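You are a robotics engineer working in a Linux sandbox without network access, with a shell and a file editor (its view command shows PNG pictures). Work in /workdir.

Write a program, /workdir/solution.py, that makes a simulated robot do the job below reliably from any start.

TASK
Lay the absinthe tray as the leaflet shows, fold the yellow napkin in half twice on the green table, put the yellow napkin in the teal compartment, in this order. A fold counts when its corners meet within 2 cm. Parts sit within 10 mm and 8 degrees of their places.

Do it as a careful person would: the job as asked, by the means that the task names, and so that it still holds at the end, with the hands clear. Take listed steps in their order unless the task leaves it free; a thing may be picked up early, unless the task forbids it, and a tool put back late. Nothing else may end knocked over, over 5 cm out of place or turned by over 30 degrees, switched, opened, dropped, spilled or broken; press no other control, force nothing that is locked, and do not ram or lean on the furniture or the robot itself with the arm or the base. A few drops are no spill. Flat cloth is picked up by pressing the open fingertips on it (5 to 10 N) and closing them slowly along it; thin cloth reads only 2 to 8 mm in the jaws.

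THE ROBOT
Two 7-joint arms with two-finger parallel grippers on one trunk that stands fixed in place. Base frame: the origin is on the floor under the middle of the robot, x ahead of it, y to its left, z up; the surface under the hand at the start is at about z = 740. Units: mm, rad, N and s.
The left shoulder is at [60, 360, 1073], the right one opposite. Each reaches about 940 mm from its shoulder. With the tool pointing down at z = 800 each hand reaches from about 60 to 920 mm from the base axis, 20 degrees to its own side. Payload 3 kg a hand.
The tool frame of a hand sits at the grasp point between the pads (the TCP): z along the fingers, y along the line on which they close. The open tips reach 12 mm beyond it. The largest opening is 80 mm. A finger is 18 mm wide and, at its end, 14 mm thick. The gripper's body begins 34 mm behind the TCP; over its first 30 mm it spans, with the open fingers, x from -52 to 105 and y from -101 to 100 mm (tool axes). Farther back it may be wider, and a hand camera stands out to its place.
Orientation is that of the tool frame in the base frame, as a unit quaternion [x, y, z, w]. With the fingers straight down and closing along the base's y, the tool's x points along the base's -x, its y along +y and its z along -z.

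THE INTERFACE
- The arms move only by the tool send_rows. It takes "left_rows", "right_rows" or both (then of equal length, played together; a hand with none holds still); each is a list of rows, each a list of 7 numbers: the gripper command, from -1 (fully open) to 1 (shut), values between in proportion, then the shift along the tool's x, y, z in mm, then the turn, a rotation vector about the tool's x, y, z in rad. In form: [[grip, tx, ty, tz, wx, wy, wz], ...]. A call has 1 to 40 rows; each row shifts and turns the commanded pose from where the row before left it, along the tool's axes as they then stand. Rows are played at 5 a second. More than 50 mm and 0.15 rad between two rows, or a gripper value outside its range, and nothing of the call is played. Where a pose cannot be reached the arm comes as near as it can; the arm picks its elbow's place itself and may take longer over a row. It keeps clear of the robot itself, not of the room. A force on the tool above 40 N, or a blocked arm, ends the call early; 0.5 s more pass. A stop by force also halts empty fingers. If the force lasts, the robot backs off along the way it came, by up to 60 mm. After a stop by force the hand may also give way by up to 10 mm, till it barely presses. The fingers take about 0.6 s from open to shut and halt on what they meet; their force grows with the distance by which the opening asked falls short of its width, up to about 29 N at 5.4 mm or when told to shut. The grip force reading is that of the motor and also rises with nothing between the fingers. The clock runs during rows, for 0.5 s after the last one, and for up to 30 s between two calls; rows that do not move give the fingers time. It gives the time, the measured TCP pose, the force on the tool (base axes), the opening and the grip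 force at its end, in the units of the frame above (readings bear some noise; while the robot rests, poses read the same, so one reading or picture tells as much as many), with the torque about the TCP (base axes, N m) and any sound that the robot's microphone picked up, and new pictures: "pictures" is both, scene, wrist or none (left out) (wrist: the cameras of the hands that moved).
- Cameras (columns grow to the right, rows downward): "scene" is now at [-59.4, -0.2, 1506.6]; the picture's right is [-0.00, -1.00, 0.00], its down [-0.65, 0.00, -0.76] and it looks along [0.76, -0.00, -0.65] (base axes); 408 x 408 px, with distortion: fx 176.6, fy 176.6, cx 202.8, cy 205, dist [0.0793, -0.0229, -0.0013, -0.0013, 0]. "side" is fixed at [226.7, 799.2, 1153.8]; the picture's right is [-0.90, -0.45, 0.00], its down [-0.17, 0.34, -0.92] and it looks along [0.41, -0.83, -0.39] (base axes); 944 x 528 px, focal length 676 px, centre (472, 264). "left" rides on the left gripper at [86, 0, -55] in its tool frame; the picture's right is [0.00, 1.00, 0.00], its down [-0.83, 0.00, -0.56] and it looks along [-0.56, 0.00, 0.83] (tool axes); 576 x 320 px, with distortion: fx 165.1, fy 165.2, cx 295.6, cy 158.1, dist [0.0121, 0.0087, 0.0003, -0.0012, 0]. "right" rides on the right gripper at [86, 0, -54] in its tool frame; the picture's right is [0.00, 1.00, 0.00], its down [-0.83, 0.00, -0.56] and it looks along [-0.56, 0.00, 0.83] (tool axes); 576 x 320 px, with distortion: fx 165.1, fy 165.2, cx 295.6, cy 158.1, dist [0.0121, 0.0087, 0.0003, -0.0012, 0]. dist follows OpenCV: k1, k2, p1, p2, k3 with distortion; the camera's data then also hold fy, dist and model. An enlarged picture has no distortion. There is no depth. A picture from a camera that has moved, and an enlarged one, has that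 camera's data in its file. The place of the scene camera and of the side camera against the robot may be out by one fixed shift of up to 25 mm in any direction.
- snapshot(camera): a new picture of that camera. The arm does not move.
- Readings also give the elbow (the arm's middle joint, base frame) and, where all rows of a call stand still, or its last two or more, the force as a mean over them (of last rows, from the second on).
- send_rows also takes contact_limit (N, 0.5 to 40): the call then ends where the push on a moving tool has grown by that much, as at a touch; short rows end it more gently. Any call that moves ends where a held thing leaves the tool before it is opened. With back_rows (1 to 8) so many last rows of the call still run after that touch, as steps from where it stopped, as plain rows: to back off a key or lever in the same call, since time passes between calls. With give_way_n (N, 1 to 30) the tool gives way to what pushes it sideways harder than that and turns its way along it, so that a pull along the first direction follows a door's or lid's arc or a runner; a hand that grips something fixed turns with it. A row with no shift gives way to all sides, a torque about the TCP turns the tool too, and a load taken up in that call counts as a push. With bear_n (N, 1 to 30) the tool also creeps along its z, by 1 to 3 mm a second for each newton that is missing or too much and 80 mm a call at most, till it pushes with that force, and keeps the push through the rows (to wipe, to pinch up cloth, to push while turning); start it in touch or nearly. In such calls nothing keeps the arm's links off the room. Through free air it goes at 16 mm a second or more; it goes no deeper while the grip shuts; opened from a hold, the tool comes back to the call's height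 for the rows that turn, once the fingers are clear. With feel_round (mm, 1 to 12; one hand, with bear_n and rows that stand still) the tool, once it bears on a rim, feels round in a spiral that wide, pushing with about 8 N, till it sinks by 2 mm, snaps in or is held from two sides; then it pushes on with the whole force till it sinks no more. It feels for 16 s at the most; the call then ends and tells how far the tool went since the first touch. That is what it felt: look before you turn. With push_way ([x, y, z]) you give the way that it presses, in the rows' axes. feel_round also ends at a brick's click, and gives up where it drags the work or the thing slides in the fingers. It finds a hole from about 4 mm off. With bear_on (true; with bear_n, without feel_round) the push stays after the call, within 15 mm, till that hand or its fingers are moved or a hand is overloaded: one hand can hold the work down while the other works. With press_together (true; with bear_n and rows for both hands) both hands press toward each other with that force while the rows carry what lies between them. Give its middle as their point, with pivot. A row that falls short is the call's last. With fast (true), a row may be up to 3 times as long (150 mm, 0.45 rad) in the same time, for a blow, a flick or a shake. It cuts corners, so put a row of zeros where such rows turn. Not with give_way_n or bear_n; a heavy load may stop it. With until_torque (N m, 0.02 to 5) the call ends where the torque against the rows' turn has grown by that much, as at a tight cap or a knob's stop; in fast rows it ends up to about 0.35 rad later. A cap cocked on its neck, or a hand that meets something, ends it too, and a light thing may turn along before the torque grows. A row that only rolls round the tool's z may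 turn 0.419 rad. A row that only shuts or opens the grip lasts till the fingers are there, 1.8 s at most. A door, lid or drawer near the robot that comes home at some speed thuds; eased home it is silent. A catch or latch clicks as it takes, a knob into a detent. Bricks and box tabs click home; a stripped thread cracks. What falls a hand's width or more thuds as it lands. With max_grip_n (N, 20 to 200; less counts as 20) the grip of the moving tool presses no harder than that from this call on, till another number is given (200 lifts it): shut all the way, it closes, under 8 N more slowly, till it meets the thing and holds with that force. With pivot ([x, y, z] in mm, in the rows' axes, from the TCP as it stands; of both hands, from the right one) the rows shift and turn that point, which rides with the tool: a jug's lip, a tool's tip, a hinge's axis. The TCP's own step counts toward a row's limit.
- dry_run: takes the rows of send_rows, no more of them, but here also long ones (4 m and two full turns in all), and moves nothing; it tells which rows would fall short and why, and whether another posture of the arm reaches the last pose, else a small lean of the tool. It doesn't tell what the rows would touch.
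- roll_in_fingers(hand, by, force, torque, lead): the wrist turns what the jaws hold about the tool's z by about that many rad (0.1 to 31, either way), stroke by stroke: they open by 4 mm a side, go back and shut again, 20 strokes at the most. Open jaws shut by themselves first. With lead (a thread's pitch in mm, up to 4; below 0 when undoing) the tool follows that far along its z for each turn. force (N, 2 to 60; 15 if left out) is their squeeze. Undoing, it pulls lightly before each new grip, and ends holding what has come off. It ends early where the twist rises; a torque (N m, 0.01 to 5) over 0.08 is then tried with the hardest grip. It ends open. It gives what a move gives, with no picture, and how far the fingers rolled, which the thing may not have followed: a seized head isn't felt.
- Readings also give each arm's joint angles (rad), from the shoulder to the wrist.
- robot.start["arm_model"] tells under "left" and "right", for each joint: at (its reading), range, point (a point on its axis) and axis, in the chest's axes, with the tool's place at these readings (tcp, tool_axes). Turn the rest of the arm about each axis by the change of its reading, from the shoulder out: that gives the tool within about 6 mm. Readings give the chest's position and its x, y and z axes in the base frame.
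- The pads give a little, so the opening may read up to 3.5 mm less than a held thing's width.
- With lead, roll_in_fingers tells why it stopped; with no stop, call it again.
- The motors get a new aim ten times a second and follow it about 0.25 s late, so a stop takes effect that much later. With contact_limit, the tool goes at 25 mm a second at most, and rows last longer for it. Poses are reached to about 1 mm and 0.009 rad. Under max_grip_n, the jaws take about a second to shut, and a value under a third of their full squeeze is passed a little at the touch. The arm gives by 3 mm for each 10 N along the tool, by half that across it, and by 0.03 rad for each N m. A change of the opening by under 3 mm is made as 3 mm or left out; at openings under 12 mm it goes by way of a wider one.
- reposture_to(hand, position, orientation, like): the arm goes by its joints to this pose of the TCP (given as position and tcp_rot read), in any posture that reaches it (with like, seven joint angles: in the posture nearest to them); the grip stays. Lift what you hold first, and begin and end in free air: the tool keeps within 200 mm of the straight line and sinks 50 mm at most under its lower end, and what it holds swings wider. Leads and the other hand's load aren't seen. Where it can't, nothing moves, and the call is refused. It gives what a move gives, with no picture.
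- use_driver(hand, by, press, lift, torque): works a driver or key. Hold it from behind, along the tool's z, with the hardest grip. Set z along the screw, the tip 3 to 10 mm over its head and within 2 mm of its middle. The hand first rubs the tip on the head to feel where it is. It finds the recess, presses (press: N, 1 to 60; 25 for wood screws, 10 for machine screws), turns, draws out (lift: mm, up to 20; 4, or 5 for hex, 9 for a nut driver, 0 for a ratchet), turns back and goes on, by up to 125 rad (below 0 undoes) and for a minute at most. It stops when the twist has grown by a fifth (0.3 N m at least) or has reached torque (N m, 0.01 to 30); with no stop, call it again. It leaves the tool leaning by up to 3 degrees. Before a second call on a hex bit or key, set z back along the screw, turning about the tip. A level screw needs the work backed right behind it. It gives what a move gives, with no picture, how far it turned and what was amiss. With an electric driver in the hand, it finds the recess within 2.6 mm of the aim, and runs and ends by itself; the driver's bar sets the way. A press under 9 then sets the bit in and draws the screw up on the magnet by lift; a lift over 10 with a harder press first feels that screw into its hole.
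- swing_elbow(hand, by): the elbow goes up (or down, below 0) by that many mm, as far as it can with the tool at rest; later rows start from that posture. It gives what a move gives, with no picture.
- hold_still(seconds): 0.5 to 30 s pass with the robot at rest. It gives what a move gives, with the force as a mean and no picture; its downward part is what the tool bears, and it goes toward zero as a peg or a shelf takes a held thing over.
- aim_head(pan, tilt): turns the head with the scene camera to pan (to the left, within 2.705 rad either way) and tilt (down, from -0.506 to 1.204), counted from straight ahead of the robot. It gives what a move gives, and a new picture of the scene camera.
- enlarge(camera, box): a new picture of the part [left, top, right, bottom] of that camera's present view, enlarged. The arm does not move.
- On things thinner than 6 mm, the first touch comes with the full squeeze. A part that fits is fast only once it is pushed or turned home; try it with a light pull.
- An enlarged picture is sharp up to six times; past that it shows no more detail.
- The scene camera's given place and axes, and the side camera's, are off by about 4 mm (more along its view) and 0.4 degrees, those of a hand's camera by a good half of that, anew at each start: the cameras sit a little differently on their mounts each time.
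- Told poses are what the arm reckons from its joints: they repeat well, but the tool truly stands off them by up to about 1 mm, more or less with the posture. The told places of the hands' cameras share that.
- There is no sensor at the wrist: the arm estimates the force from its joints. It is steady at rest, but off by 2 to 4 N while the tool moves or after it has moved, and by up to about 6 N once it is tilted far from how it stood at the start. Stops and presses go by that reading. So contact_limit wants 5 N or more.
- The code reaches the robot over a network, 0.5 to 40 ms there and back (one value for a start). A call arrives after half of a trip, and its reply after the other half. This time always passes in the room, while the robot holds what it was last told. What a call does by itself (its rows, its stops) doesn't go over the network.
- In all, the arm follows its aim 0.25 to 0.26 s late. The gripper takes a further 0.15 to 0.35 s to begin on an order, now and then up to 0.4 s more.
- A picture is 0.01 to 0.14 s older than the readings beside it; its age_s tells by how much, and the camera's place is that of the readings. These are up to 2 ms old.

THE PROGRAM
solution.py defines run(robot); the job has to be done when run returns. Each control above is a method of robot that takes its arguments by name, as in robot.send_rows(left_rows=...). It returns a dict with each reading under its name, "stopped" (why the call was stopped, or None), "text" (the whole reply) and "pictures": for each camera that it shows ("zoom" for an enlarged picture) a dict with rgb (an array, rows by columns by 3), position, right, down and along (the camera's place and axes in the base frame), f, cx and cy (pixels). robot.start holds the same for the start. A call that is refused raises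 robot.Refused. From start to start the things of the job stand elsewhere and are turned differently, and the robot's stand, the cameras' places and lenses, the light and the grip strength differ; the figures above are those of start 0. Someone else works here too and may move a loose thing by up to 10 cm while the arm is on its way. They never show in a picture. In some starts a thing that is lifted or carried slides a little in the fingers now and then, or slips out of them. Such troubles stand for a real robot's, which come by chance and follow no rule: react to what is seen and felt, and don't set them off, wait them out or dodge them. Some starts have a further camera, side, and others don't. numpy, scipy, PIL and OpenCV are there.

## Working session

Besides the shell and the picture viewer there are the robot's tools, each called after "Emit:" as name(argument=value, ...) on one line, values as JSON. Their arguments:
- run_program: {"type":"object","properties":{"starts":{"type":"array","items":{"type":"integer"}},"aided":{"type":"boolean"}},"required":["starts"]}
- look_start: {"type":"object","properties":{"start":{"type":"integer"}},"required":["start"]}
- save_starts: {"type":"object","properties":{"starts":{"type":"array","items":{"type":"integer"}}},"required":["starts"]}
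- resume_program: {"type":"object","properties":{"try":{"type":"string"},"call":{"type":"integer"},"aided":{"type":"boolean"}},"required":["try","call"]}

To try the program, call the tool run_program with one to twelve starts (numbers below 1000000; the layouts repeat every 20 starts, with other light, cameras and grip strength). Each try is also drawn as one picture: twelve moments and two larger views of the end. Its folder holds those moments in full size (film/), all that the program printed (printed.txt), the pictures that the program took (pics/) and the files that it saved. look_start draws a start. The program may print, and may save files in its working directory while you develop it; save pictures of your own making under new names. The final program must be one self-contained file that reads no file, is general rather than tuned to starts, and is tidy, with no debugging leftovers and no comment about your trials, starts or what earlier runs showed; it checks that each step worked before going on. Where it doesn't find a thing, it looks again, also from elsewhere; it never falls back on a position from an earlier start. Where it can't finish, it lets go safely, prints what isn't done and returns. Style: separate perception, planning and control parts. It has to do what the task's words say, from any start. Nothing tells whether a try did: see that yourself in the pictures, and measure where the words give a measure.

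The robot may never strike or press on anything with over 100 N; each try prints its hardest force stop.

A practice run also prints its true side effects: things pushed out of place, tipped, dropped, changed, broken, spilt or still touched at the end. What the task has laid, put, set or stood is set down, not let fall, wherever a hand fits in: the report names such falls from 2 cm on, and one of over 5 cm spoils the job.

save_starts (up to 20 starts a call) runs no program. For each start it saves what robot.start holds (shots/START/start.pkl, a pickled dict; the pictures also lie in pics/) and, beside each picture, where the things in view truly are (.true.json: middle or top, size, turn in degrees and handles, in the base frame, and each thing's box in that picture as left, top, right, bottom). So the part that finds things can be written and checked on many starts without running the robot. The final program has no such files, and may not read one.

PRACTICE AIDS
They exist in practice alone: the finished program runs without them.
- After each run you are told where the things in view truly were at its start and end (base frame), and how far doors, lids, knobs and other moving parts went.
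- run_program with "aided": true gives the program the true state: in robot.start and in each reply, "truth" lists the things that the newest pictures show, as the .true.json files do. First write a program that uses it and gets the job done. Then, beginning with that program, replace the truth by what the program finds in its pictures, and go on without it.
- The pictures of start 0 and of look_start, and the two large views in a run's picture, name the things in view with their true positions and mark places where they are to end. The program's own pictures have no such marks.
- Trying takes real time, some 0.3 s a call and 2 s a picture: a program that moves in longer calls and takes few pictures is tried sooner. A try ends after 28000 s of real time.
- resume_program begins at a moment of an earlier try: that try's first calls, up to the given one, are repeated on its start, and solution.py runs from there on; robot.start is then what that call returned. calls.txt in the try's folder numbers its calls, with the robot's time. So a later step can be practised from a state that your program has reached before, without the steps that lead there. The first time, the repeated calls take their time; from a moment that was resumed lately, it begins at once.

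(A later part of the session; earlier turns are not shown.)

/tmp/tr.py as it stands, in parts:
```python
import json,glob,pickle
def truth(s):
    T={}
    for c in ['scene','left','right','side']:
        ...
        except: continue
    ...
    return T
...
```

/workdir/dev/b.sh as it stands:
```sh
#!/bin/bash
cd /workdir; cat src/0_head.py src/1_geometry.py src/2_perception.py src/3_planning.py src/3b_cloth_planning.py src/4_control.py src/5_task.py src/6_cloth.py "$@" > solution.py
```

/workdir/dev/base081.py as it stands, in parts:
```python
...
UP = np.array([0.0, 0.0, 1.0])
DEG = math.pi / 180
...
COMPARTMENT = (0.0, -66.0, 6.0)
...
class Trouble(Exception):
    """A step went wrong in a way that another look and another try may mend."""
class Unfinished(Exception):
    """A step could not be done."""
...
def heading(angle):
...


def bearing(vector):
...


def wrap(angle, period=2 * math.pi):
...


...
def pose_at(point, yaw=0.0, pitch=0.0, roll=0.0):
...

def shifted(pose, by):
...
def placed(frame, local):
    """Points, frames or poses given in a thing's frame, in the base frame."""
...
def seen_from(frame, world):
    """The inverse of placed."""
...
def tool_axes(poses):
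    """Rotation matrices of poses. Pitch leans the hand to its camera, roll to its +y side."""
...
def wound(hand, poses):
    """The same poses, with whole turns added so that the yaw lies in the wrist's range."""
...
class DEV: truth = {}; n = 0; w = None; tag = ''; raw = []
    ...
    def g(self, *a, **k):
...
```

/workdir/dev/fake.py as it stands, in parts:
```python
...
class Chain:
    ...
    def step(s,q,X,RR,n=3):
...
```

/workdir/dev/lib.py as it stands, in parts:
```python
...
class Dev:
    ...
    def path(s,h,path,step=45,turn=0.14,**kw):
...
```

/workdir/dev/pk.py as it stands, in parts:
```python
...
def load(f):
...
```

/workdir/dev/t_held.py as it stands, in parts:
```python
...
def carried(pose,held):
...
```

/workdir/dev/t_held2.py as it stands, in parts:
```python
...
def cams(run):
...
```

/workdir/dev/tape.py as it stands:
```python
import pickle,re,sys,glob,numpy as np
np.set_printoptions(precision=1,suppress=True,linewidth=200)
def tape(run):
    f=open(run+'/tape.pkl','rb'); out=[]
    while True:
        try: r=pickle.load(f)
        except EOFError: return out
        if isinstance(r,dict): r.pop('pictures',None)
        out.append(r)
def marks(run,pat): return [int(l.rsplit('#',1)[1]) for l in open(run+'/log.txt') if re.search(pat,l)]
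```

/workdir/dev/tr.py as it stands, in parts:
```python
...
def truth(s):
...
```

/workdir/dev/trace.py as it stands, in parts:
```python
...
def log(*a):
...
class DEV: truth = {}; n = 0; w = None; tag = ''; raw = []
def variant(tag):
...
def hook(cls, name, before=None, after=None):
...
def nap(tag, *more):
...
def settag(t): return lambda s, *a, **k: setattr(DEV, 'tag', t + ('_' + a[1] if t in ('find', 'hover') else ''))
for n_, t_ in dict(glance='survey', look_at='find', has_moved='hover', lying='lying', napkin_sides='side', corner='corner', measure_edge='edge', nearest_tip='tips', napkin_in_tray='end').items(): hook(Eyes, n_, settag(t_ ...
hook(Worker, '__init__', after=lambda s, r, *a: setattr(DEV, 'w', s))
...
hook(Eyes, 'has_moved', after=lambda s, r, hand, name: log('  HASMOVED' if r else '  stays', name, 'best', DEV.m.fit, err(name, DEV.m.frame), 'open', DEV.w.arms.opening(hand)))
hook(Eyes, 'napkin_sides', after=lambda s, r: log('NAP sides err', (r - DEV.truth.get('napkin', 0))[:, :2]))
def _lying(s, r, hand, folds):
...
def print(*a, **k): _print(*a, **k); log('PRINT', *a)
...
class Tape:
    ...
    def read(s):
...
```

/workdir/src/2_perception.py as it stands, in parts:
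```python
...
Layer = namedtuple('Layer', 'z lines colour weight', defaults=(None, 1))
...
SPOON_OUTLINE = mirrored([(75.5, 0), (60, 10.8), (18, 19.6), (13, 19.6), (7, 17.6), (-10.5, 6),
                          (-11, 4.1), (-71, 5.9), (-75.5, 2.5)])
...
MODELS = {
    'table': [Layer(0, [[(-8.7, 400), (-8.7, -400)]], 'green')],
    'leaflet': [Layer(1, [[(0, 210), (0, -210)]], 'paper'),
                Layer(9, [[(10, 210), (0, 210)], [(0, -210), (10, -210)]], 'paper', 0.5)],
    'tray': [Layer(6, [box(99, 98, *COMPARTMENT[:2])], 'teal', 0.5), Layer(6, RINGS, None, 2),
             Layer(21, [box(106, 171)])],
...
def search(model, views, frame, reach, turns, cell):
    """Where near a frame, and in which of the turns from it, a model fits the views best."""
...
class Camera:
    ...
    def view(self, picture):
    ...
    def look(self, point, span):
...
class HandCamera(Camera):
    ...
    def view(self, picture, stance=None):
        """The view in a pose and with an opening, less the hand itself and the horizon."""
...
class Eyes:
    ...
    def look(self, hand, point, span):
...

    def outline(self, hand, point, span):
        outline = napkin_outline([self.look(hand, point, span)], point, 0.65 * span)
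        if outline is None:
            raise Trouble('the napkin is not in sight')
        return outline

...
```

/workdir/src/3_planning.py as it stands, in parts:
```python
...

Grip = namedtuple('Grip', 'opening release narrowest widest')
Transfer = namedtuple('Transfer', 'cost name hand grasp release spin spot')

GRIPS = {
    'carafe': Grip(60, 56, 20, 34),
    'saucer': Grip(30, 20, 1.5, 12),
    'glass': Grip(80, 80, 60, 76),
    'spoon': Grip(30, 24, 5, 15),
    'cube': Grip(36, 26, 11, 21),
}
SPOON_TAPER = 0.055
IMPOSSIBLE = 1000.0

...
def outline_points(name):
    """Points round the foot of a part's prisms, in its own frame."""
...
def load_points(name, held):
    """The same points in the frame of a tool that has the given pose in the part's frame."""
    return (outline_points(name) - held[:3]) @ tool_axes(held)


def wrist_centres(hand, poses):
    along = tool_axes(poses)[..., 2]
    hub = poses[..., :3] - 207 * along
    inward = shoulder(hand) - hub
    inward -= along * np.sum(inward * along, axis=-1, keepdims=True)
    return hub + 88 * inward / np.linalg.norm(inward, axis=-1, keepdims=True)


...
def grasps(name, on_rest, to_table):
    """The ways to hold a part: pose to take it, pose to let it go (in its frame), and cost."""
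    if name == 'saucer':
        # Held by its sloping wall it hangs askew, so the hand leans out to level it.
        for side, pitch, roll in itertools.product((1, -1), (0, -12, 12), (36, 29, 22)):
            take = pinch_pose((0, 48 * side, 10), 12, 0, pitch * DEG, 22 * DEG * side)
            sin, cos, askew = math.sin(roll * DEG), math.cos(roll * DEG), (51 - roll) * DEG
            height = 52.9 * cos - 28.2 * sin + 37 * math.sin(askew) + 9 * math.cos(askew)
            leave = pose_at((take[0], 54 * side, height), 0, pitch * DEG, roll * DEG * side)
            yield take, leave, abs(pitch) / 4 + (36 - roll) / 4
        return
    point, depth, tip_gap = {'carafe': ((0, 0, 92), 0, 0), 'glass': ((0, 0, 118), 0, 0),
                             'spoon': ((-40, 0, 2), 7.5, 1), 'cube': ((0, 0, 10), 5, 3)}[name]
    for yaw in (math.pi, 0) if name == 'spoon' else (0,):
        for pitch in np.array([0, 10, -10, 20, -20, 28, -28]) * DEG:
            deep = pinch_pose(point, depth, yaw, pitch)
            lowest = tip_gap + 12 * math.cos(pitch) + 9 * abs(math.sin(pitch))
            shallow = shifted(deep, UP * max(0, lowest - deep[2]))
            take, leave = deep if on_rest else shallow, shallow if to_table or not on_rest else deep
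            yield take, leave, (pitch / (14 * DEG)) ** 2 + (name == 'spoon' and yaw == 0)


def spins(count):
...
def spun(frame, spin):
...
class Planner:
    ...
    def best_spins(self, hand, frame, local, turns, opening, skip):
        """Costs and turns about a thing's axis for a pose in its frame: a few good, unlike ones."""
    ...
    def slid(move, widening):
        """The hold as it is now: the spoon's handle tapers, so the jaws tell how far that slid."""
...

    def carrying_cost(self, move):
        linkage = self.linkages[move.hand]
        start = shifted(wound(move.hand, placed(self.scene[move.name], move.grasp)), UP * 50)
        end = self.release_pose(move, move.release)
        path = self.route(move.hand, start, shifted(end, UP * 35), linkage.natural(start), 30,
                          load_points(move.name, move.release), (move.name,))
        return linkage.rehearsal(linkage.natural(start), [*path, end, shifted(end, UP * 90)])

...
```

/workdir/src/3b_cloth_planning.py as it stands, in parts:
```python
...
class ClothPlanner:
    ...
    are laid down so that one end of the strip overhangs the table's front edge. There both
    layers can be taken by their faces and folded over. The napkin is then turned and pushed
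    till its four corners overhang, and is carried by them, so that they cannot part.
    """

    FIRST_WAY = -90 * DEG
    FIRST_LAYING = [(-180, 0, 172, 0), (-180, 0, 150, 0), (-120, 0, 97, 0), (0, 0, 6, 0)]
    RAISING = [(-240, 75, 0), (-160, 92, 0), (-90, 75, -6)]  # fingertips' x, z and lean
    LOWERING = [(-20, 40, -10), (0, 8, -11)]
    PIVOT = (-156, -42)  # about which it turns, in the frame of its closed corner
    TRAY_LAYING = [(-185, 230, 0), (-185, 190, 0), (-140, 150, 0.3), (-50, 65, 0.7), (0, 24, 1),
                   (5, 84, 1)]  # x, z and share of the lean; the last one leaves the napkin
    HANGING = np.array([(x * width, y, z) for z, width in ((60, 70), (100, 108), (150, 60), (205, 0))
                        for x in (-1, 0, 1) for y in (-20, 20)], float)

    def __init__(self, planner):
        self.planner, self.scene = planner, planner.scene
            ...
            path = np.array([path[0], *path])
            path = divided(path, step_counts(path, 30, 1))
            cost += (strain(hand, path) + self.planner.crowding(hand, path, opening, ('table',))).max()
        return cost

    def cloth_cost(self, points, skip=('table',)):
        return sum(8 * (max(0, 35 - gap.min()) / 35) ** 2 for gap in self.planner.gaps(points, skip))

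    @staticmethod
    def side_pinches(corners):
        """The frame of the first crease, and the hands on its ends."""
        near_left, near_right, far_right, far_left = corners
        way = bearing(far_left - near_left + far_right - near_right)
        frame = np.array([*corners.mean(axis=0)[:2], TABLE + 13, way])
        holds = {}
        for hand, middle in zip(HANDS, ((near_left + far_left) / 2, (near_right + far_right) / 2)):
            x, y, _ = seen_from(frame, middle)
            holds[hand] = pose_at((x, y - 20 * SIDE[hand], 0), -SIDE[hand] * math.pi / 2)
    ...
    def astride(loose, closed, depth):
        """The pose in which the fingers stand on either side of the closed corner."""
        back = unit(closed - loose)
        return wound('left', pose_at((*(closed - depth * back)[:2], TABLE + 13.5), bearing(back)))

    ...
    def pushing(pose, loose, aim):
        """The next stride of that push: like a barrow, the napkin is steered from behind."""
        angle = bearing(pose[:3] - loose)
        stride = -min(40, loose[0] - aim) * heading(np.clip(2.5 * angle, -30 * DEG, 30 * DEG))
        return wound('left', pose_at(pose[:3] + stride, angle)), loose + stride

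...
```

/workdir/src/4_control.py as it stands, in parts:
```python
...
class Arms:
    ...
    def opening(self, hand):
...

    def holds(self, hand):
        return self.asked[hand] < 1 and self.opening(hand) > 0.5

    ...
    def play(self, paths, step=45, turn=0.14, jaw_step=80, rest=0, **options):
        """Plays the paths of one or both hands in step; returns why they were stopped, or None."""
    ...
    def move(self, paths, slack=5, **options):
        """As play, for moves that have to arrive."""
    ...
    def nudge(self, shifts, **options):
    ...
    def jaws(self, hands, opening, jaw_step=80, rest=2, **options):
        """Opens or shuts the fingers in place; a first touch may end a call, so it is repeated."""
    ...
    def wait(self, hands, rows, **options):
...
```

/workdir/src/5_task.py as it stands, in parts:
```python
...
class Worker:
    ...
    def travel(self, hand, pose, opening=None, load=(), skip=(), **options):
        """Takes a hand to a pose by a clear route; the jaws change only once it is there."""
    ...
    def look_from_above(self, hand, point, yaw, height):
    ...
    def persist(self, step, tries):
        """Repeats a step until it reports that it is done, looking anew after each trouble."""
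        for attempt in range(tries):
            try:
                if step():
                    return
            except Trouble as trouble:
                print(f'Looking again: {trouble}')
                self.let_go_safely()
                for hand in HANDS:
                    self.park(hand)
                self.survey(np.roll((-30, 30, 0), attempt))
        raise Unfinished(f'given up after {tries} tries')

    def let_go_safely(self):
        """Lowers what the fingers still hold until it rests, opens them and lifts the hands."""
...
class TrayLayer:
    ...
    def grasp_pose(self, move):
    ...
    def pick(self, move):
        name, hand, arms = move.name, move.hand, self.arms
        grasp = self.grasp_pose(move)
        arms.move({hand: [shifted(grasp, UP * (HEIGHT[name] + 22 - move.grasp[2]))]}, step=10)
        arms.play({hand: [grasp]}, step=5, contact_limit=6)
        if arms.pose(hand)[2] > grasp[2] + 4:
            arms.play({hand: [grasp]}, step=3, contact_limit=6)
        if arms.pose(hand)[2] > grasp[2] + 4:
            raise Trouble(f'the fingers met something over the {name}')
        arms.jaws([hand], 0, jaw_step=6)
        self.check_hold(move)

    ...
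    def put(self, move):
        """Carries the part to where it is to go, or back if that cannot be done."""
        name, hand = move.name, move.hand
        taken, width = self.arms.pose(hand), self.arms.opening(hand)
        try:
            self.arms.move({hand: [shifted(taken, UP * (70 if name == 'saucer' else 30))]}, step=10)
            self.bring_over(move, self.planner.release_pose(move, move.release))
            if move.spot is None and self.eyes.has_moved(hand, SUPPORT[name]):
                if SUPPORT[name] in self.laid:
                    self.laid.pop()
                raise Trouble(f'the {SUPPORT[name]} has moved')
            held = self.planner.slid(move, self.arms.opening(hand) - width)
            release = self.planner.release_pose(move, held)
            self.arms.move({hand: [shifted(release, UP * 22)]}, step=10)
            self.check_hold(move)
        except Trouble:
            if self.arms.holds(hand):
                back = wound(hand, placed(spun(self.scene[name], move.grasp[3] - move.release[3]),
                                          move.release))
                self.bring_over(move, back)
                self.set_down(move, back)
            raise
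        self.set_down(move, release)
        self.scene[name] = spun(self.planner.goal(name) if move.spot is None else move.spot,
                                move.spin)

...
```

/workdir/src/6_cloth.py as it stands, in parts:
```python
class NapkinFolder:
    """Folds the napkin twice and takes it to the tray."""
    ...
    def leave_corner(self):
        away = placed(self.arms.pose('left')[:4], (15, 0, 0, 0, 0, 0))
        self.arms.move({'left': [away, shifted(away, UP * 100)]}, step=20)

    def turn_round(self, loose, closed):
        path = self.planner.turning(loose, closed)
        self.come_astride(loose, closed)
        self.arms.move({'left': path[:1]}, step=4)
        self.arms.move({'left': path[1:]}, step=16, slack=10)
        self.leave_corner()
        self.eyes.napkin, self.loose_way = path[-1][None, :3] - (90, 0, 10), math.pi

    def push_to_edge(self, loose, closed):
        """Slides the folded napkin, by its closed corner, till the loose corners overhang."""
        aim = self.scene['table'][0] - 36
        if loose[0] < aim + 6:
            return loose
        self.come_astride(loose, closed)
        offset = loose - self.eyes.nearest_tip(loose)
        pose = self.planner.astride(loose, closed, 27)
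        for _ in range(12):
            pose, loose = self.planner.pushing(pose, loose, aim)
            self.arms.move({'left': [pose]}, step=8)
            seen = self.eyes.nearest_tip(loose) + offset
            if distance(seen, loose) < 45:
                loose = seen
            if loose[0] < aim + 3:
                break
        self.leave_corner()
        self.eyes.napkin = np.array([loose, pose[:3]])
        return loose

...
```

View /tmp/m.png

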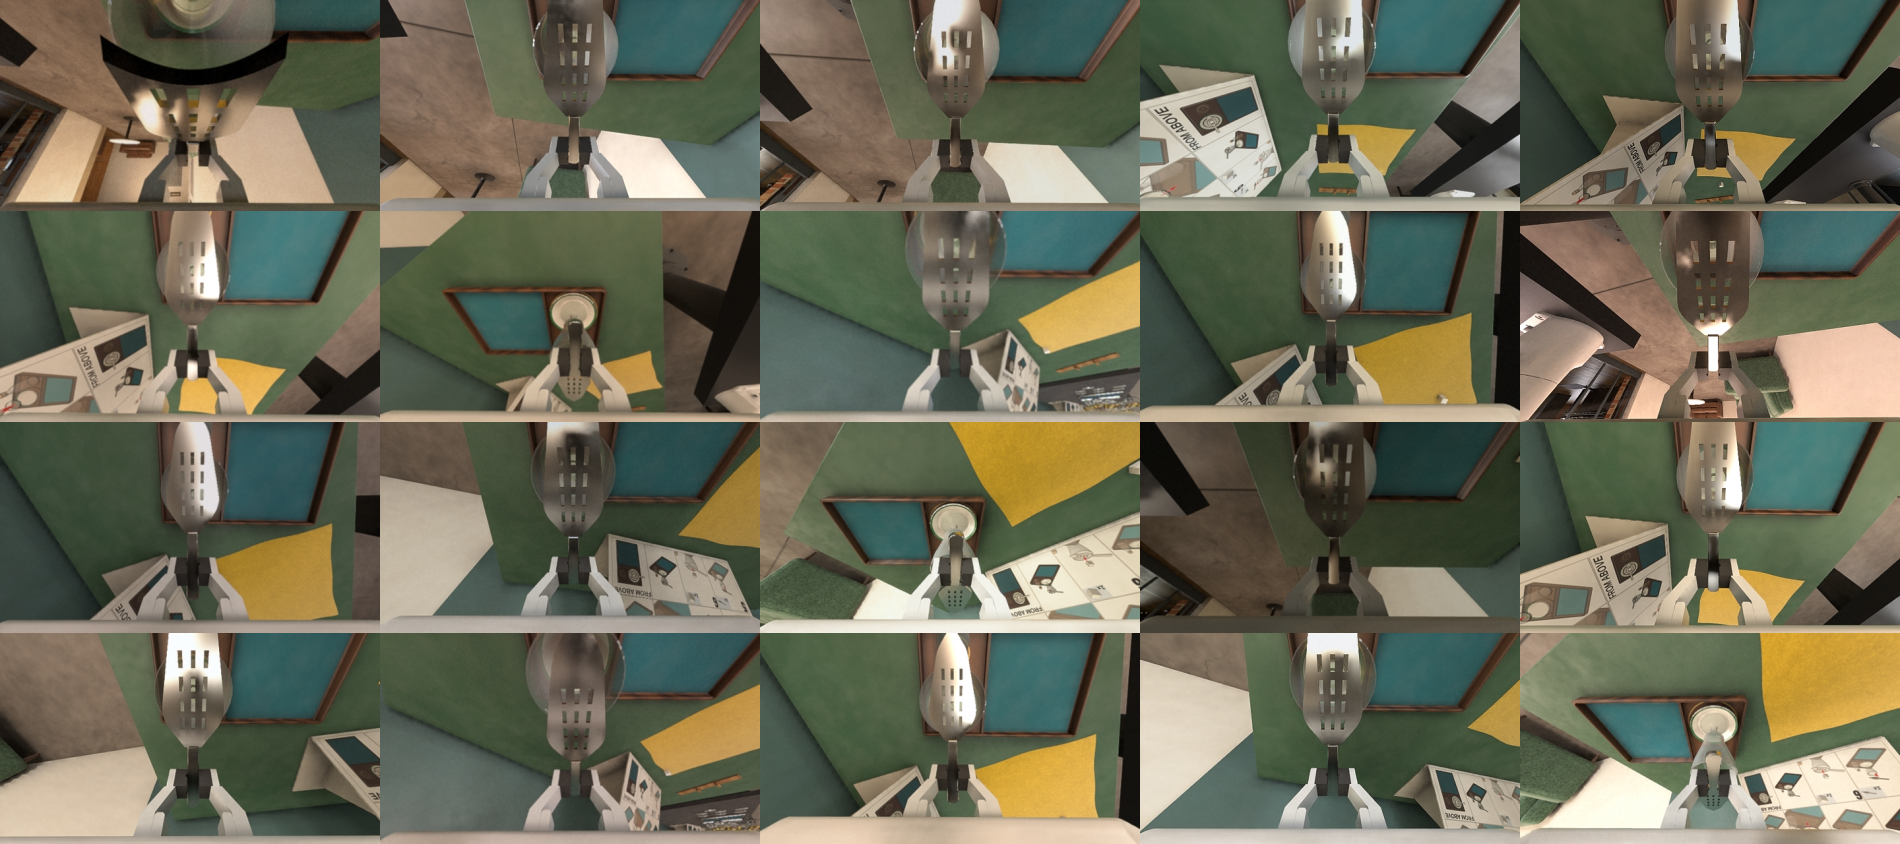

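```bash
cd /workdir; cat > dev/t_held3.py <<'EOF'
import sys,glob; sys.path[:0]=['/workdir/dev','/workdir']
from t_held2 import *
for run in sorted(glob.glob('runs/0[78][0-9]_*')):
    fs=sorted(glob.glob(run+'/v/*hover_glass.pkl'))
    if not fs: continue
    try: C=cams(run)
    except Exception as e: continue
    for f in fs[:2]:
        d=load(f); v=C[d['hand']].view(d['pic'],(d['pose'],d['opening'])); T=d['truth']['spoon']; P=d['pose']
        raw=[t for t in d['raw'] if t['name'].endswith('slotted spoon')]
        yaw=np.pi if abs(wrap(P[3]-T[3]))>1.5 else 0
        held=min((g[1] for g in grasps('spoon',d['scene']['spoon'][2]>750,False)),key=lambda g:abs(g[3]-yaw)+abs(g[4]-P[4]))
        G=np.array([*P[:3]-placed((0,0,0,P[3]-yaw),held[:3]),P[3]-yaw])
        out=''
        for name,model in dict(all=MODELS['spoon'],edge=[Layer(2,[SPOON_OUTLINE])],neck=[Layer(2,[SPOON_OUTLINE[2:7],SPOON_OUTLINE[11:16]])]).items():
            best=[]
            for dx in np.arange(-20,21,1.):
                m=search(model,[v],placed(G,(dx,0,0,0)),1,[0],1); best.append((m.fit,seen_from(G,m.frame)[0]))
            f0=best[20][0]; b=max(best); out+=' | %s %5.1f fit %.2f (%.2f)'%(name,b[1],b[0],f0)
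        print(run[5:],'yaw %3.0f pitch %3.0f'%(yaw/DEG,P[4]/DEG),'true',seen_from(G,T)[[0,2]],'tilt',raw and raw[0].get('tilt'),out)
EOF
python3 dev/t_held3.py
```

```text
081_start742 yaw 180 pitch  28 true [ 0.  -1.1] tilt 1  | all  -2.3 fit 0.13 (0.12) | edge   1.4 fit 0.20 (0.19) | neck  -1.2 fit 0.21 (0.20)
081_start743 yaw 180 pitch   0 true [ 0.1 -0.3] tilt 0  | all  -0.7 fit 0.31 (0.31) | edge   0.5 fit 0.42 (0.41) | neck   0.6 fit 0.71 (0.71)
081_start746 yaw 180 pitch  -0 true [-1.  -7.7] tilt 4  | all   2.8 fit 0.26 (0.25) | edge   2.3 fit 0.36 (0.34) | neck   2.9 fit 0.68 (0.52)
081_start748 yaw 180 pitch   0 true [-0.3 -1.4] tilt 1  | all  -0.1 fit 0.31 (0.31) | edge  -0.7 fit 0.39 (0.39) | neck   0.6 fit 0.72 (0.72)
081_start750 yaw 180 pitch  -0 true [-0.1 -0.1] tilt 0  | all   0.2 fit 0.29 (0.29) | edge   0.4 fit 0.38 (0.38) | neck   0.4 fit 0.55 (0.55)
081_start751 yaw 180 pitch -10 true [ 0. -0.] tilt 0  | all   0.2 fit 0.31 (0.31) | edge   1.7 fit 0.45 (0.44) | neck   1.8 fit 0.57 (0.55)
081_start753 yaw   0 pitch  -0 true [-1.3 -0.9] tilt 0  | all   0.1 fit 0.32 (0.32) | edge  -2.8 fit 0.40 (0.39) | neck  20.9 fit 0.06 (0.00)
081_start755 yaw 180 pitch  10 true [-0.2 -7.1] tilt 3  | all   2.7 fit 0.32 (0.30) | edge   3.3 fit 0.31 (0.29) | neck   4.2 fit 0.68 (0.44)
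081_start756 yaw 180 pitch -20 true [ 1.4 -0.1] tilt 0  | all   0.2 fit 0.36 (0.36) | edge   1.6 fit 0.54 (0.54) | neck   1.5 fit 0.60 (0.60)
081_start757 yaw 180 pitch  10 true [-0.8 -1.3] tilt 0  | all  -1.3 fit 0.23 (0.23) | edge  -0.9 fit 0.40 (0.40) | neck  -0.1 fit 0.73 (0.73)
082_start742 yaw 180 pitch  28 true [ 0.  -1.1] tilt 1  | all  -2.3 fit 0.13 (0.12) | edge   1.4 fit 0.20 (0.19) | neck  -1.2 fit 0.21 (0.20)
084_start780 yaw 180 pitch -20 true [1.1 1. ] tilt 0  | all   1.2 fit 0.32 (0.31) | edge   1.5 fit 0.49 (0.49) | neck   0.7 fit 0.60 (0.60)
084_start781 yaw 180 pitch   0 true [-0.3 -1.3] tilt 1  | all   0.5 fit 0.30 (0.30) | edge   0.8 fit 0.35 (0.35) | neck   1.2 fit 0.66 (0.65)
084_start787 yaw   0 pitch   1 true [-0.3 -0.8] tilt 1  | all   0.9 fit 0.26 (0.25) | edge  -2.4 fit 0.25 (0.25) | neck  21.4 fit 0.05 (0.00)
084_start789 yaw 180 pitch   0 true [-0.4 -1.4] tilt 0  | all   0.7 fit 0.31 (0.31) | edge   0.0 fit 0.38 (0.38) | neck   0.6 fit 0.76 (0.76)
084_start791 yaw 180 pitch -10 true [-0.2 -0.9] tilt 0  | all  -0.6 fit 0.32 (0.31) | edge   0.3 fit 0.44 (0.44) | neck   1.0 fit 0.58 (0.58)
084_start794 yaw 180 pitch -10 true [ 0.4 -0.4] tilt 1  | all  -0.3 fit 0.34 (0.34) | edge   0.8 fit 0.42 (0.42) | neck   0.6 fit 0.72 (0.72)
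084_start795 yaw 180 pitch  10 true [-12.6  -6.3] tilt 3  | all -11.0 fit 0.34 (0.15) | edge -11.3 fit 0.34 (0.13) | neck -10.0 fit 0.71 (0.14)
084_start796 yaw 180 pitch -20 true [-0.5 -1.3] tilt 1  | all  -0.6 fit 0.35 (0.35) | edge  -0.6 fit 0.52 (0.52) | neck   1.4 fit 0.36 (0.36)
084_start798 yaw 180 pitch   0 true [ 0.6 -7.6] tilt 3  | all   2.4 fit 0.32 (0.30) | edge   2.4 fit 0.38 (0.36) | neck   3.5 fit 0.70 (0.54)
084_start799 yaw   0 pitch  10 true [-0.7 -0.3] tilt 0  | all   3.3 fit 0.15 (0.14) | edge   3.1 fit 0.24 (0.22) | neck  16.5 fit 0.00 (0.00)
```

```bash
cd /workdir; cp -r src old/src_085; cat > /tmp/ed.py <<'EOF'
import re
def sub(f,a,b,n=1):
    s=open('src/'+f).read(); assert s.count(a)>=1,(f,a); assert n!=1 or s.count(a)==1,(f,a,s.count(a)); open('src/'+f,'w').write(s.replace(a,b))
EOF
cp /tmp/ed.py dev/ed.py; cat > /tmp/e1.py <<'EOF'
import sys; sys.path.insert(0,'dev')
from ed import sub
# perception: held spoon
sub('2_perception.py','''    def outline(self, hand, point, span):''','''    def slide(self, hand, name, frame):
        """How far a part in the fingers is seen to have slid from a frame, along its length."""
        views, slides = [self.look(hand, frame[:3], 1000)], np.arange(-20, 21, 2)
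        fits = np.array([search(MODELS[name], views, placed(frame, (slide, 0, 0, 0)), 1, [0], 1).fit
                         for slide in slides])
        return slides[np.argmax(fits + 0.06 * (slides == 0))]

    def outline(self, hand, point, span):''')
s=open('src/3_planning.py').read()
a=s.index('    @staticmethod\n    def slid('); b=s.index('    def carrying_cost')
open('src/3_planning.py','w').write(s[:a]+s[b:])
sub('3_planning.py','SPOON_TAPER = 0.055\n','')
sub('3_planning.py',"""Grip = namedtuple('Grip', 'opening release narrowest widest')""","""Grip = namedtuple('Grip', 'opening release narrowest widest jaw_step sag')""")
sub('3_planning.py',"""GRIPS = {
    'carafe': Grip(60, 56, 20, 34),
    'saucer': Grip(30, 20, 1.5, 12),
    'glass': Grip(80, 80, 60, 76),
    'spoon': Grip(30, 24, 5, 15),
    'cube': Grip(36, 26, 11, 21),
}""","""# Openings before and after the hold and within it, mm of closing per row, room to slide down.
GRIPS = {
    'carafe': Grip(60, 56, 20, 34, 6, 14),
    'saucer': Grip(30, 20, 1.5, 12, 30, 0),  # shut slowly, the jaws would halt on its slope
    'glass': Grip(80, 80, 60, 76, 6, 6),
    'spoon': Grip(30, 24, 5, 15, 6, 0),
    'cube': Grip(36, 26, 11, 21, 6, 0),
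}""")
sub('3_planning.py',"return (outline_points(name) - held[:3]) @ tool_axes(held)","return (outline_points(name) - UP * GRIPS[name].sag - held[:3]) @ tool_axes(held)")
sub('3_planning.py',"+ (name == 'spoon' and yaw == 0)","+ 2 * (name == 'spoon' and yaw == 0)")
sub('3_planning.py','''def wrist_centres(''','''def carried(pose, held):
    """The frame of an upright part, from the tool's pose in the base frame and in the part's."""
    yaw = pose[3] - held[3]
    return np.append(pose[:3] - placed((0, 0, 0, yaw), held[:3]), yaw)


def wrist_centres(''')
# control
sub('4_control.py','''    def holds(self, hand):''','''    def squeeze(self, hand):
        return self.reading[hand + '_finger_force']

    def holds(self, hand):''')
# task
sub('5_task.py','''        if arms.pose(hand)[2] > grasp[2] + 4:
            raise Trouble(f'the fingers met something over the {name}')
        arms.jaws([hand], 0, jaw_step=6)
''','''        if arms.pose(hand)[2] > grasp[2] + (14 if name == 'saucer' else 4):  # it may lie tilted
            raise Trouble(f'the fingers met something over the {name}')
        arms.jaws([hand], 0, jaw_step=grip.jaw_step, rest=3)
        if arms.squeeze(hand) < 14:
            arms.jaws([hand], grip.release)
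            arms.jaws([hand], 0, rest=3)
''')
sub('5_task.py','''        name, hand, arms = move.name, move.hand, self.arms
        grasp = self.grasp_pose(move)
''','''        name, hand, arms = move.name, move.hand, self.arms
        grasp, grip = self.grasp_pose(move), GRIPS[name]
''')
sub('5_task.py','''        name, hand = move.name, move.hand
        taken, width = self.arms.pose(hand), self.arms.opening(hand)
        try:
            self.arms.move({hand: [shifted(taken, UP * (70 if name == 'saucer' else 30))]}, step=10)
''','''        name, hand, held = move.name, move.hand, move.release
        try:
            lift = UP * (70 if name == 'saucer' else 32)
            self.arms.move({hand: [shifted(self.arms.pose(hand), lift)]}, step=10)
''')
sub('5_task.py','''            held = self.planner.slid(move, self.arms.opening(hand) - width)
''','''            if name == 'spoon':
                slide = self.eyes.slide(hand, name, carried(self.arms.pose(hand), held))
                held = shifted(held, (-slide, 0, 0))
''')
sub('5_task.py',"self.arms.move({hand: [shifted(release, UP * 22)]}, step=10)","self.arms.move({hand: [shifted(release, UP * (22 + GRIPS[name].sag / 2))]}, step=10)")
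sub('5_task.py','''        for attempt in range(tries):
            try:
                if step():
                    return
            except Trouble as trouble:
                print(f'Looking again: {trouble}')
                self.let_go_safely()
''','''        troubles = []
        for attempt in range(tries):
            try:
                if step():
                    return
            except Trouble as trouble:
                troubles.append(str(trouble))
                if troubles.count(str(trouble)) > 5:
                    raise Unfinished(trouble) from trouble
                print(f'Looking again: {trouble}')
                self.let_go_safely()
''')
# cloth
sub('3b_cloth_planning.py',"LOWERING = [(-20, 40, -10), (0, 8, -11)]","LOWERING = [(-20, 40, -10), (0, 9.5, -10)]")
sub('3b_cloth_planning.py',"aim=7.5","aim=8")
sub('3b_cloth_planning.py',"TABLE + 13.5), bearing(back)))","TABLE + 14.7), bearing(back)))")
sub('3b_cloth_planning.py',"heading(np.clip(2.5 * angle, -30 * DEG, 30 * DEG))","heading(np.clip(2.5 * angle + 0.2, -0.5, 0.5))")
sub('6_cloth.py','''        self.arms.move({'left': path[1:]}, step=16, slack=10)
        self.leave_corner()
        self.eyes.napkin, self.loose_way = path[-1][None, :3] - (90, 0, 10), math.pi
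''','''        self.arms.play({'left': path[1:]}, step=10)
        self.leave_corner()
''')
sub('6_cloth.py','''        away = placed(self.arms.pose('left')[:4], (15, 0, 0, 0, 0, 0))
        self.arms.move({'left': [away, shifted(away, UP * 100)]}, step=20)
''','''        """Lifts the left hand off the napkin, which lies as far round as that has got."""
        frame = self.arms.pose('left')[:4]
        self.eyes.napkin, self.loose_way = placed(frame, [(-85, 0, -11)]), frame[3] + math.pi
        away = placed(frame, (15, 0, 3, 0, 0, 0))
        self.arms.move({'left': [away, shifted(away, UP * 100)]}, step=20)
''')
sub('6_cloth.py','''        self.eyes.napkin = np.array([loose, pose[:3]])
''','')
sub('6_cloth.py',"aim = self.scene['table'][0] - 36","aim = self.scene['table'][0] - 35")
EOF
python3 /tmp/e1.py; cat > dev/z11.py <<'EOF'

def setup():
    def state(tag):
        DEV.tag = tag; DEV.w.eyes.head.look(placed(DEV.w.scene['tray'], COMPARTMENT), 400)
        nap(tag, 'z', DEV.truth['napkin'][[0, 3, 2, 1], 2] - 746, 'centre', seen_from(DEV.truth['tray'], DEV.truth['napkin_c']) - COMPARTMENT)
    def touch(s, kind):
        arms = s.arms; C = DEV.truth['napkin']; way = bearing(C.mean(0) - DEV.truth['napkin_c']); tip = C[np.argmax(C @ heading(way))]
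        frame = np.array([*tip[:2], 746, way]); at = placed(frame, (-20 if kind == 'pat' else -50, 0, 0, 0))
        opts = s.worker.planner.best_spins('right', at, pose_at((0, 0, 18)), spins(12), 4, ('tray',))
        if not opts: return log('NAP no', kind)
        pose = wound('right', placed(spun(at, opts[0][1]), pose_at((0, 0, 18))))
        s.worker.travel('right', shifted(pose, UP * 45), 4)
        arms.move({'right': [shifted(pose, UP * 2)]}, step=12)
        if kind == 'pat': arms.wait(['right'], 7, bear_n=5)
        else: arms.move({'right': [pose, shifted(pose, 52 * heading(way))]}, step=6)
        log('NAP', kind, 'z', arms.pose('right')[2], 'cost', opts[0][0])
        arms.nudge({'right': UP * 60}, step=12)
        s.worker.look_from_above('right', placed(s.scene['tray'], COMPARTMENT), 0, 320); state('after_' + kind)
    f = NapkinFolder.stow
    def stow(s):
        if not f(s): return False
        state('before')
        for kind in [('pat', 'stroke'), ('stroke', 'pat')][variant('z11') % 2]: touch(s, kind)
        return True
    NapkinFolder.stow = stow
EOF
python3 - <<'EOF'
s=open('/workdir/dev/trace.py').read()
s=s.replace("has_moved='hover',","has_moved='hover', slide='slide',")
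s=s.replace("hook(Eyes, 'napkin_sides',","hook(Eyes, 'slide', after=lambda s, r, hand, name, f: log('  slide', r, 'true', seen_from(f, DEV.truth[name][:3]) if name in DEV.truth else ''))\nhook(TrayLayer, 'pick', after=lambda s, r, m: log('  picked', m.name, s.arms.opening(m.hand), s.arms.squeeze(m.hand)))\nhook(Eyes, 'napkin_sides',",1)
open('/workdir/dev/trace.py','w').write(s)
EOF
cat dev/fk.sh; grep -n "finger_force" dev/fake.py; bash dev/fk.sh 2>&1 | tail -30
```

```text
rm -f /tmp/fake/log.txt; export OMP_NUM_THREADS=1; cd /workdir; bash dev/b.sh dev/trace.py; (python3 dev/fake.py 0 1 2 3 4 5 6 7 8 9 > /tmp/a.txt 2>&1 & python3 dev/fake.py 10 11 12 13 14 15 16 17 18 19 >/tmp/b.txt 2>&1; wait); cat /tmp/a.txt /tmp/b.txt | awk '/SHORT/{n++; if(n>2) next} !/SHORT|looking/{n=0} !/looking/{print}' | cut -c1-220
grep PLAN /tmp/fake/log.txt | awk '{print $(NF-1)}' | sort -n | tail -8 | xargs;  grep clamp /tmp/fake/log.txt | awk '{print $6}' | xargs; grep PLAN /tmp/fake/log.txt | awk '$5>6{print $2,$5}' | xargs
Looking again: the carafe is not in the fingers
Looking again: the carafe is not in the fingers
Looking again: the carafe is not in the fingers
Looking again: the carafe is not in the fingers
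Not done: laying the tray, the first fold, the second fold, putting the napkin in the teal compartment (the carafe is not in the fingers)
16 calls 96 rows 1089 rep 21 dev 6  j1/3/5 max [0.77 0.7  0.51] 4s
Looking again: the carafe is not in the fingers
Looking again: the carafe is not in the fingers
Looking again: the carafe is not in the fingers
Looking again: the carafe is not in the fingers
Looking again: the carafe is not in the fingers
Not done: laying the tray, the first fold, the second fold, putting the napkin in the teal compartment (the carafe is not in the fingers)
17 calls 97 rows 1088 rep 17 dev 5  j1/3/5 max [0.82 0.67 0.42] 2s
Looking again: the carafe is not in the fingers
Looking again: the carafe is not in the fingers
Looking again: the carafe is not in the fingers
Looking again: the carafe is not in the fingers
Looking again: the carafe is not in the fingers
Not done: laying the tray, the first fold, the second fold, putting the napkin in the teal compartment (the carafe is not in the fingers)
18 calls 96 rows 1165 rep 27 dev 6  j1/3/5 max [0.92 0.84 0.77] 4s
Looking again: the carafe is not in the fingers
Looking again: the carafe is not in the fingers
Looking again: the carafe is not in the fingers
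Looking again: the carafe is not in the fingers
Looking again: the carafe is not in the fingers
Not done: laying the tray, the first fold, the second fold, putting the napkin in the teal compartment (the carafe is not in the fingers)
19 calls 97 rows 1096 rep 22 dev 5  j1/3/5 max [0.81 0.75 0.52] 4s
0.9 0.9 1.0 1.0 1.0 1.0 1.1 1.1

carafe 6.2 carafe 6.6 carafe 7.0 carafe 7.7 carafe 10.0 carafe 10.7 carafe 13.0 carafe 9.7 carafe 11.0 carafe 6.5 carafe 7.2 carafe 7.2
```

```bash
cd /workdir; cat dev/fake.py
```

```text
"""kinematic rehearsal of the whole program with a joint-level arm model"""
import sys,os,pickle,time; sys.path[:0]=['/workdir','/workdir/dev']; os.makedirs('/tmp/fake',exist_ok=True); os.chdir('/tmp/fake')
from solution import *
import solution
from tr import truth
np.set_printoptions(precision=2,suppress=True,linewidth=200)
class Chain:
    def __init__(s,m): s.at=np.array(m['at']); s.P=np.array(m['point'])+[0,0,1073]; s.A=np.array([unit(a) for a in m['axis']]); s.tcp=np.array(m['tcp'])+[0,0,1073]; s.R=np.array(m['tool_axes']).T; s.range=np.array(m['range'])
    def fk(s,q):
        R=np.eye(3); t=np.zeros(3); P=[];A=[]
        for p,a,Ri in zip(s.P,s.A,Rotation.from_rotvec(s.A*(q-s.at)[:,None]).as_matrix()):
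            P.append(R@p+t); A.append(R@a); t=t+R@(p-Ri@p); R=R@Ri
        x=R@s.tcp+t; P=np.array(P); A=np.array(A); s.pts=P
        return x,R@s.R,np.vstack([np.cross(A,x-P).T/1000,A.T])
    def step(s,q,X,RR,n=3):
        for i in range(n):
            x,R,J=s.fk(q); e=np.r_[(X-x)/1000,Rotation.from_matrix(RR@R.T).as_rotvec()]
            d=J.T@np.linalg.solve(J@J.T+1e-4*np.eye(6),e); d*=min(1,.25/max(1e-9,np.abs(d).max())); q=np.clip(q+d,*s.range.T)
        return q
class Refused(Exception): pass
class Fake:
    Refused=Refused
    def __init__(s,k):
        s.start=pickle.load(open(f'/workdir/shots/{k}/start.pkl','rb')); s.T=list(truth(k).values()); s.start['truth']=s.T; s.r=dict(s.start); s.calls=0; s.rows=0; s.rep=0; s.thick=3
        s.C={h:Chain(s.start['arm_model'][h]) for h in HANDS}; s.hist=[]; s.tag=''; s.short=0
    def put(s,h,q):
        x,R,_=s.C[h].fk(q); s.r[h+'_joint angles']=q; s.r[h+'_position']=x; s.r[h+'_tcp_rot']=Rotation.from_matrix(R).as_quat(); s.r[h+'_elbow']=s.C[h].pts[3]; s.hist.append((s.tag,h,q.copy(),x,s.C[h].pts[3].copy()))
    def send_rows(s,**kw):
        s.calls+=1; s.r['text']=''; s.r['stopped']=None
        for h in HANDS:
            X=np.array(s.r[h+'_position']); R=Rotation.from_quat(s.r[h+'_tcp_rot']); q=np.array(s.r[h+'_joint angles'])
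            for row in kw.get(h+'_rows',[]):
                assert np.linalg.norm(row[1:4])<=50 and np.linalg.norm(row[4:])<=.15,row
                for k in range(2):
                    q=s.C[h].step(q,X+R.apply(row[1:4])*(k+1)/2,(R*Rotation.from_rotvec(np.array(row[4:])*(k+1)/2)).as_matrix(),2+k)
                X=X+R.apply(row[1:4]); R=R*Rotation.from_rotvec(row[4:]); s.put(h,q); s.r[h+'_opening']=max(s.thick,40*(1-row[0])); s.rows+=1
                if np.linalg.norm(X-s.r[h+'_position'])>6: s.r['text']='fall short'; s.short+=1; print('   SHORT',s.tag,h,q,X); break
        return dict(s.r)
    def dry_run(s,**kw):
        for h in HANDS:
            X=np.array(s.r[h+'_position']); R=Rotation.from_quat(s.r[h+'_tcp_rot']); q=np.array(s.r[h+'_joint angles'])
            for row in kw.get(h+'_rows',[]):
                for k in range(8): q=s.C[h].step(q,X+R.apply(row[1:4])*(k+1)/8,(R*Rotation.from_rotvec(np.array(row[4:])*(k+1)/8)).as_matrix(),3)
                X=X+R.apply(row[1:4]); R=R*Rotation.from_rotvec(row[4:])
                if np.linalg.norm(X-s.C[h].fk(q)[0])>2: return dict(text='fall short')
        return dict(text='')
    def reposture_to(s,hand,position,orientation,like):
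        s.rep+=1; d=np.abs(np.array(like)-s.r[hand+'_joint angles']).max()
        q0=np.array(s.r[hand+'_joint angles']); q1=s.C[hand].step(np.array(like),np.array(position),Rotation.from_quat(orientation).as_matrix(),10); s.dev=max(getattr(s,'dev',0),np.linalg.norm(s.C[hand].fk((q0+q1)/2)[0]-position))
        if d>1.5: print('   big reposture',s.tag,hand,np.array(s.r[hand+'_joint angles']),np.array(position))
        s.put(hand,s.C[hand].step(np.array(like),np.array(position),Rotation.from_quat(orientation).as_matrix(),30)); return dict(s.r)
class FakeEyes:
    def __init__(s,robot,arms):
        s.robot=robot; s.scene=true_frames(robot.T); s.napkin=s.scene.pop('napkin'); s.scene.pop('napkin_c'); s.arms=arms
        s.scene.setdefault('leaflet',np.array([s.scene['table'][0]+420,0,740,0.])); s.scene.setdefault('rest',placed(s.scene['spoon'],(-19,0,-18,math.pi/2)))
    def confirm(s,n,*a,**k):
        if n in GRIPS: s.robot.thick=9.1 if n=='spoon' else sum(GRIPS[n][2:])/2; s.robot.tag=n
        return True
    def lying(s,h,folds):
        s.robot.thick=3; s.robot.tag='fold%d'%(folds+1)
        if folds: F=s.scene['table'][0]; s.napkin=lattice((F-25,F+278),s.napkin.mean(0)[1]+np.array([72,-72]),(741,))[[0,1,3,2]]; log('lane y',s.napkin.mean(0)[1])
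    def napkin_sides(s): return s.napkin
    def corner(s,h,P,way): return P
    def strip_end(s,e): return e
    def nearest_tip(s,P): return P
    def folded_napkin(s,h,way): s.robot.tag='stow' if way>2 else 'turn'; P=s.napkin.mean(0); return P+105*heading(way),P-105*heading(way)
    def napkin_in_tray(s,h): return True
    def __getattr__(s,n): return lambda *a,**k: None
solution.Eyes=FakeEyes
_p=Worker.persist
def persist(self,step,tries): _p(self,step,min(tries,14))
Worker.persist=persist
if __name__=='__main__':
  for k in (map(int,sys.argv[1:]) if sys.argv[1:] else range(20)):
    r=Fake(k); t=time.time(); solution._run(r); out={}
    for tag,h,q,x,e in r.hist:
        m=np.minimum(q-r.C[h].range[:,0],r.C[h].range[:,1]-q); m[3]+=.2; j=m.argmin()
        if m[j]<out.get(tag,(9,))[0]: out[tag]=(m[j],h[0]+str(j+1))
    print(k,'calls',r.calls,'rows',r.rows,'rep',r.rep,'dev %.0f'%getattr(r,'dev',0),' '.join('%s:%.2f(%s)'%(t_[:8].replace(' ','_'),*v) for t_,v in out.items() if v[0]<.4),'j1/3/5 max',np.abs([h[2][[0,2,4]] for h in r.hist]).max(0),'%.0fs'%(time.time()-t),flush=True)
    pickle.dump(r.hist,open(f'h{k}.pkl','wb'))
```

```bash
cd /workdir; sed -i 's/2.5 \* angle + 0.2,/2.5 * angle + 0.12,/' src/3b_cloth_planning.py; sed -i "s/sum(GRIPS\[n\]\[2:\])/sum(GRIPS[n][2:4])/; s/s.r=dict(s.start); s.calls=0/s.r=dict(s.start,left_finger_force=25,right_finger_force=25); s.calls=0/; s/    def napkin_in_tray(s,h): return True/    def napkin_in_tray(s,h): return True\n    def slide(s,*a): return 0/" dev/fake.py; bash dev/fk.sh 2>&1 | tail -40; bash dev/b.sh dev/trace.py dev/z11.py
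```

```text
0 calls 156 rows 1878 rep 30 dev 7 fold2:0.34(r4) stow:0.33(r4) j1/3/5 max [1.22 0.93 2.06] 7s
1 calls 168 rows 1998 rep 35 dev 5 spoon:0.40(l4) fold1:0.38(r4) j1/3/5 max [1.32 0.9  1.98] 10s
2 calls 129 rows 1665 rep 23 dev 7 carafe:0.39(r4) saucer:0.37(r6) fold1:0.38(r4) stow:0.38(r4) j1/3/5 max [1.84 1.5  1.98] 7s
3 calls 143 rows 1820 rep 31 dev 9 carafe:0.34(r4) saucer:0.29(r6) fold2:0.34(r4) stow:0.32(r4) j1/3/5 max [2.02 1.44 2.06] 12s
4 calls 168 rows 2063 rep 31 dev 6 glass:0.39(l7) spoon:0.25(l7) cube:0.36(r2) fold1:0.38(r4) stow:0.38(r4) j1/3/5 max [1.41 0.87 2.07] 11s
5 calls 142 rows 1752 rep 29 dev 7 fold1:0.38(r4) stow:0.39(r4) j1/3/5 max [1.37 1.02 1.97] 6s
6 calls 143 rows 1831 rep 30 dev 6 carafe:0.37(r4) fold2:0.26(l6) j1/3/5 max [1.37 1.33 1.25] 14s
7 calls 139 rows 1714 rep 25 dev 9 carafe:0.34(r4) fold1:0.33(r4) fold2:0.35(r4) stow:0.33(r4) j1/3/5 max [1.27 1.06 2.32] 8s
   SHORT fold2 left [ 1.35  0.9  -1.02  2.03 -1.98 -0.58  1.2 ] [484.17  98.75 799.8 ]
Looking again: the left hand fell short
   SHORT fold2 left [ 1.38  0.88 -1.06  2.02 -2.03 -0.58  1.25] [499.41 104.46 816.67]
   SHORT fold2 left [ 1.4   0.76 -1.19  2.19 -2.14 -0.58  1.36] [482.64 184.57 852.18]
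   big reposture fold2 left [ 1.45  0.73 -1.25  2.17 -2.24 -0.58  1.44] [ 340.  680. 1080.]
8 calls 190 rows 2370 rep 38 dev 344 fold2:0.00(l6) j1/3/5 max [1.45 1.25 2.24] 13s
9 calls 153 rows 1871 rep 28 dev 6 fold2:0.34(r4) stow:0.33(r4) j1/3/5 max [1.33 1.09 1.99] 14s
10 calls 141 rows 1769 rep 44 dev 10 fold1:0.34(r4) fold2:0.00(r3) stow:0.36(l4) j1/3/5 max [2.26 2.86 1.85] 6s
11 calls 169 rows 2107 rep 28 dev 7 cube:0.36(r2) j1/3/5 max [1.13 0.81 2.12] 11s
12 calls 127 rows 1646 rep 37 dev 6 carafe:0.33(r4) spoon:0.36(r2) fold1:0.37(r4) fold2:0.32(r4) stow:0.23(r7) j1/3/5 max [1.28 1.24 1.97] 8s
13 calls 158 rows 1942 rep 33 dev 9 carafe:0.33(r4) saucer:0.24(r6) fold2:0.34(r4) stow:0.33(r4) j1/3/5 max [1.88 1.43 1.99] 11s
14 calls 141 rows 1795 rep 32 dev 7 carafe:0.35(r6) saucer:0.39(r7) fold1:0.38(r4) stow:0.38(r4) j1/3/5 max [1.56 1.17 1.98] 7s
15 calls 154 rows 1908 rep 19 dev 5 cube:0.36(r2) fold2:0.30(l6) j1/3/5 max [1.29 0.85 0.99] 10s
16 calls 128 rows 1544 rep 28 dev 7 cube:0.39(l4) fold1:0.37(r4) fold2:0.32(r4) stow:0.26(r4) j1/3/5 max [1.34 1.09 1.97] 6s
17 calls 150 rows 1810 rep 29 dev 7 carafe:0.37(r4) fold1:0.39(r4) stow:0.38(r4) j1/3/5 max [1.46 1.25 2.34] 10s
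18 calls 156 rows 1894 rep 41 dev 6 spoon:0.34(r4) fold1:0.38(r4) j1/3/5 max [1.35 0.87 1.98] 14s
19 calls 150 rows 1826 rep 23 dev 7 glass:0.36(l7) fold1:0.38(r4) stow:0.38(r4) j1/3/5 max [1.25 1.   1.98] 11s
2.9 3.2 3.5 3.9 4.4 4.8 5.0 5.7
lean 27 lean 27 lean 27 lean 27 lean lean 27 27 lean lean 27 27 lean 27 lean 27 lean lean 27 27 lean 27 lean lean 27 27 lean 27 lean 27 lean lean 27 lean 27 lean 27
saucer 6.1 cube 17.7 spoon 9.4 spoon 6.1 carafe 9.7 cube 12.1 cube 10.0 cube 7.8 cube 7.9 saucer 6.1
```

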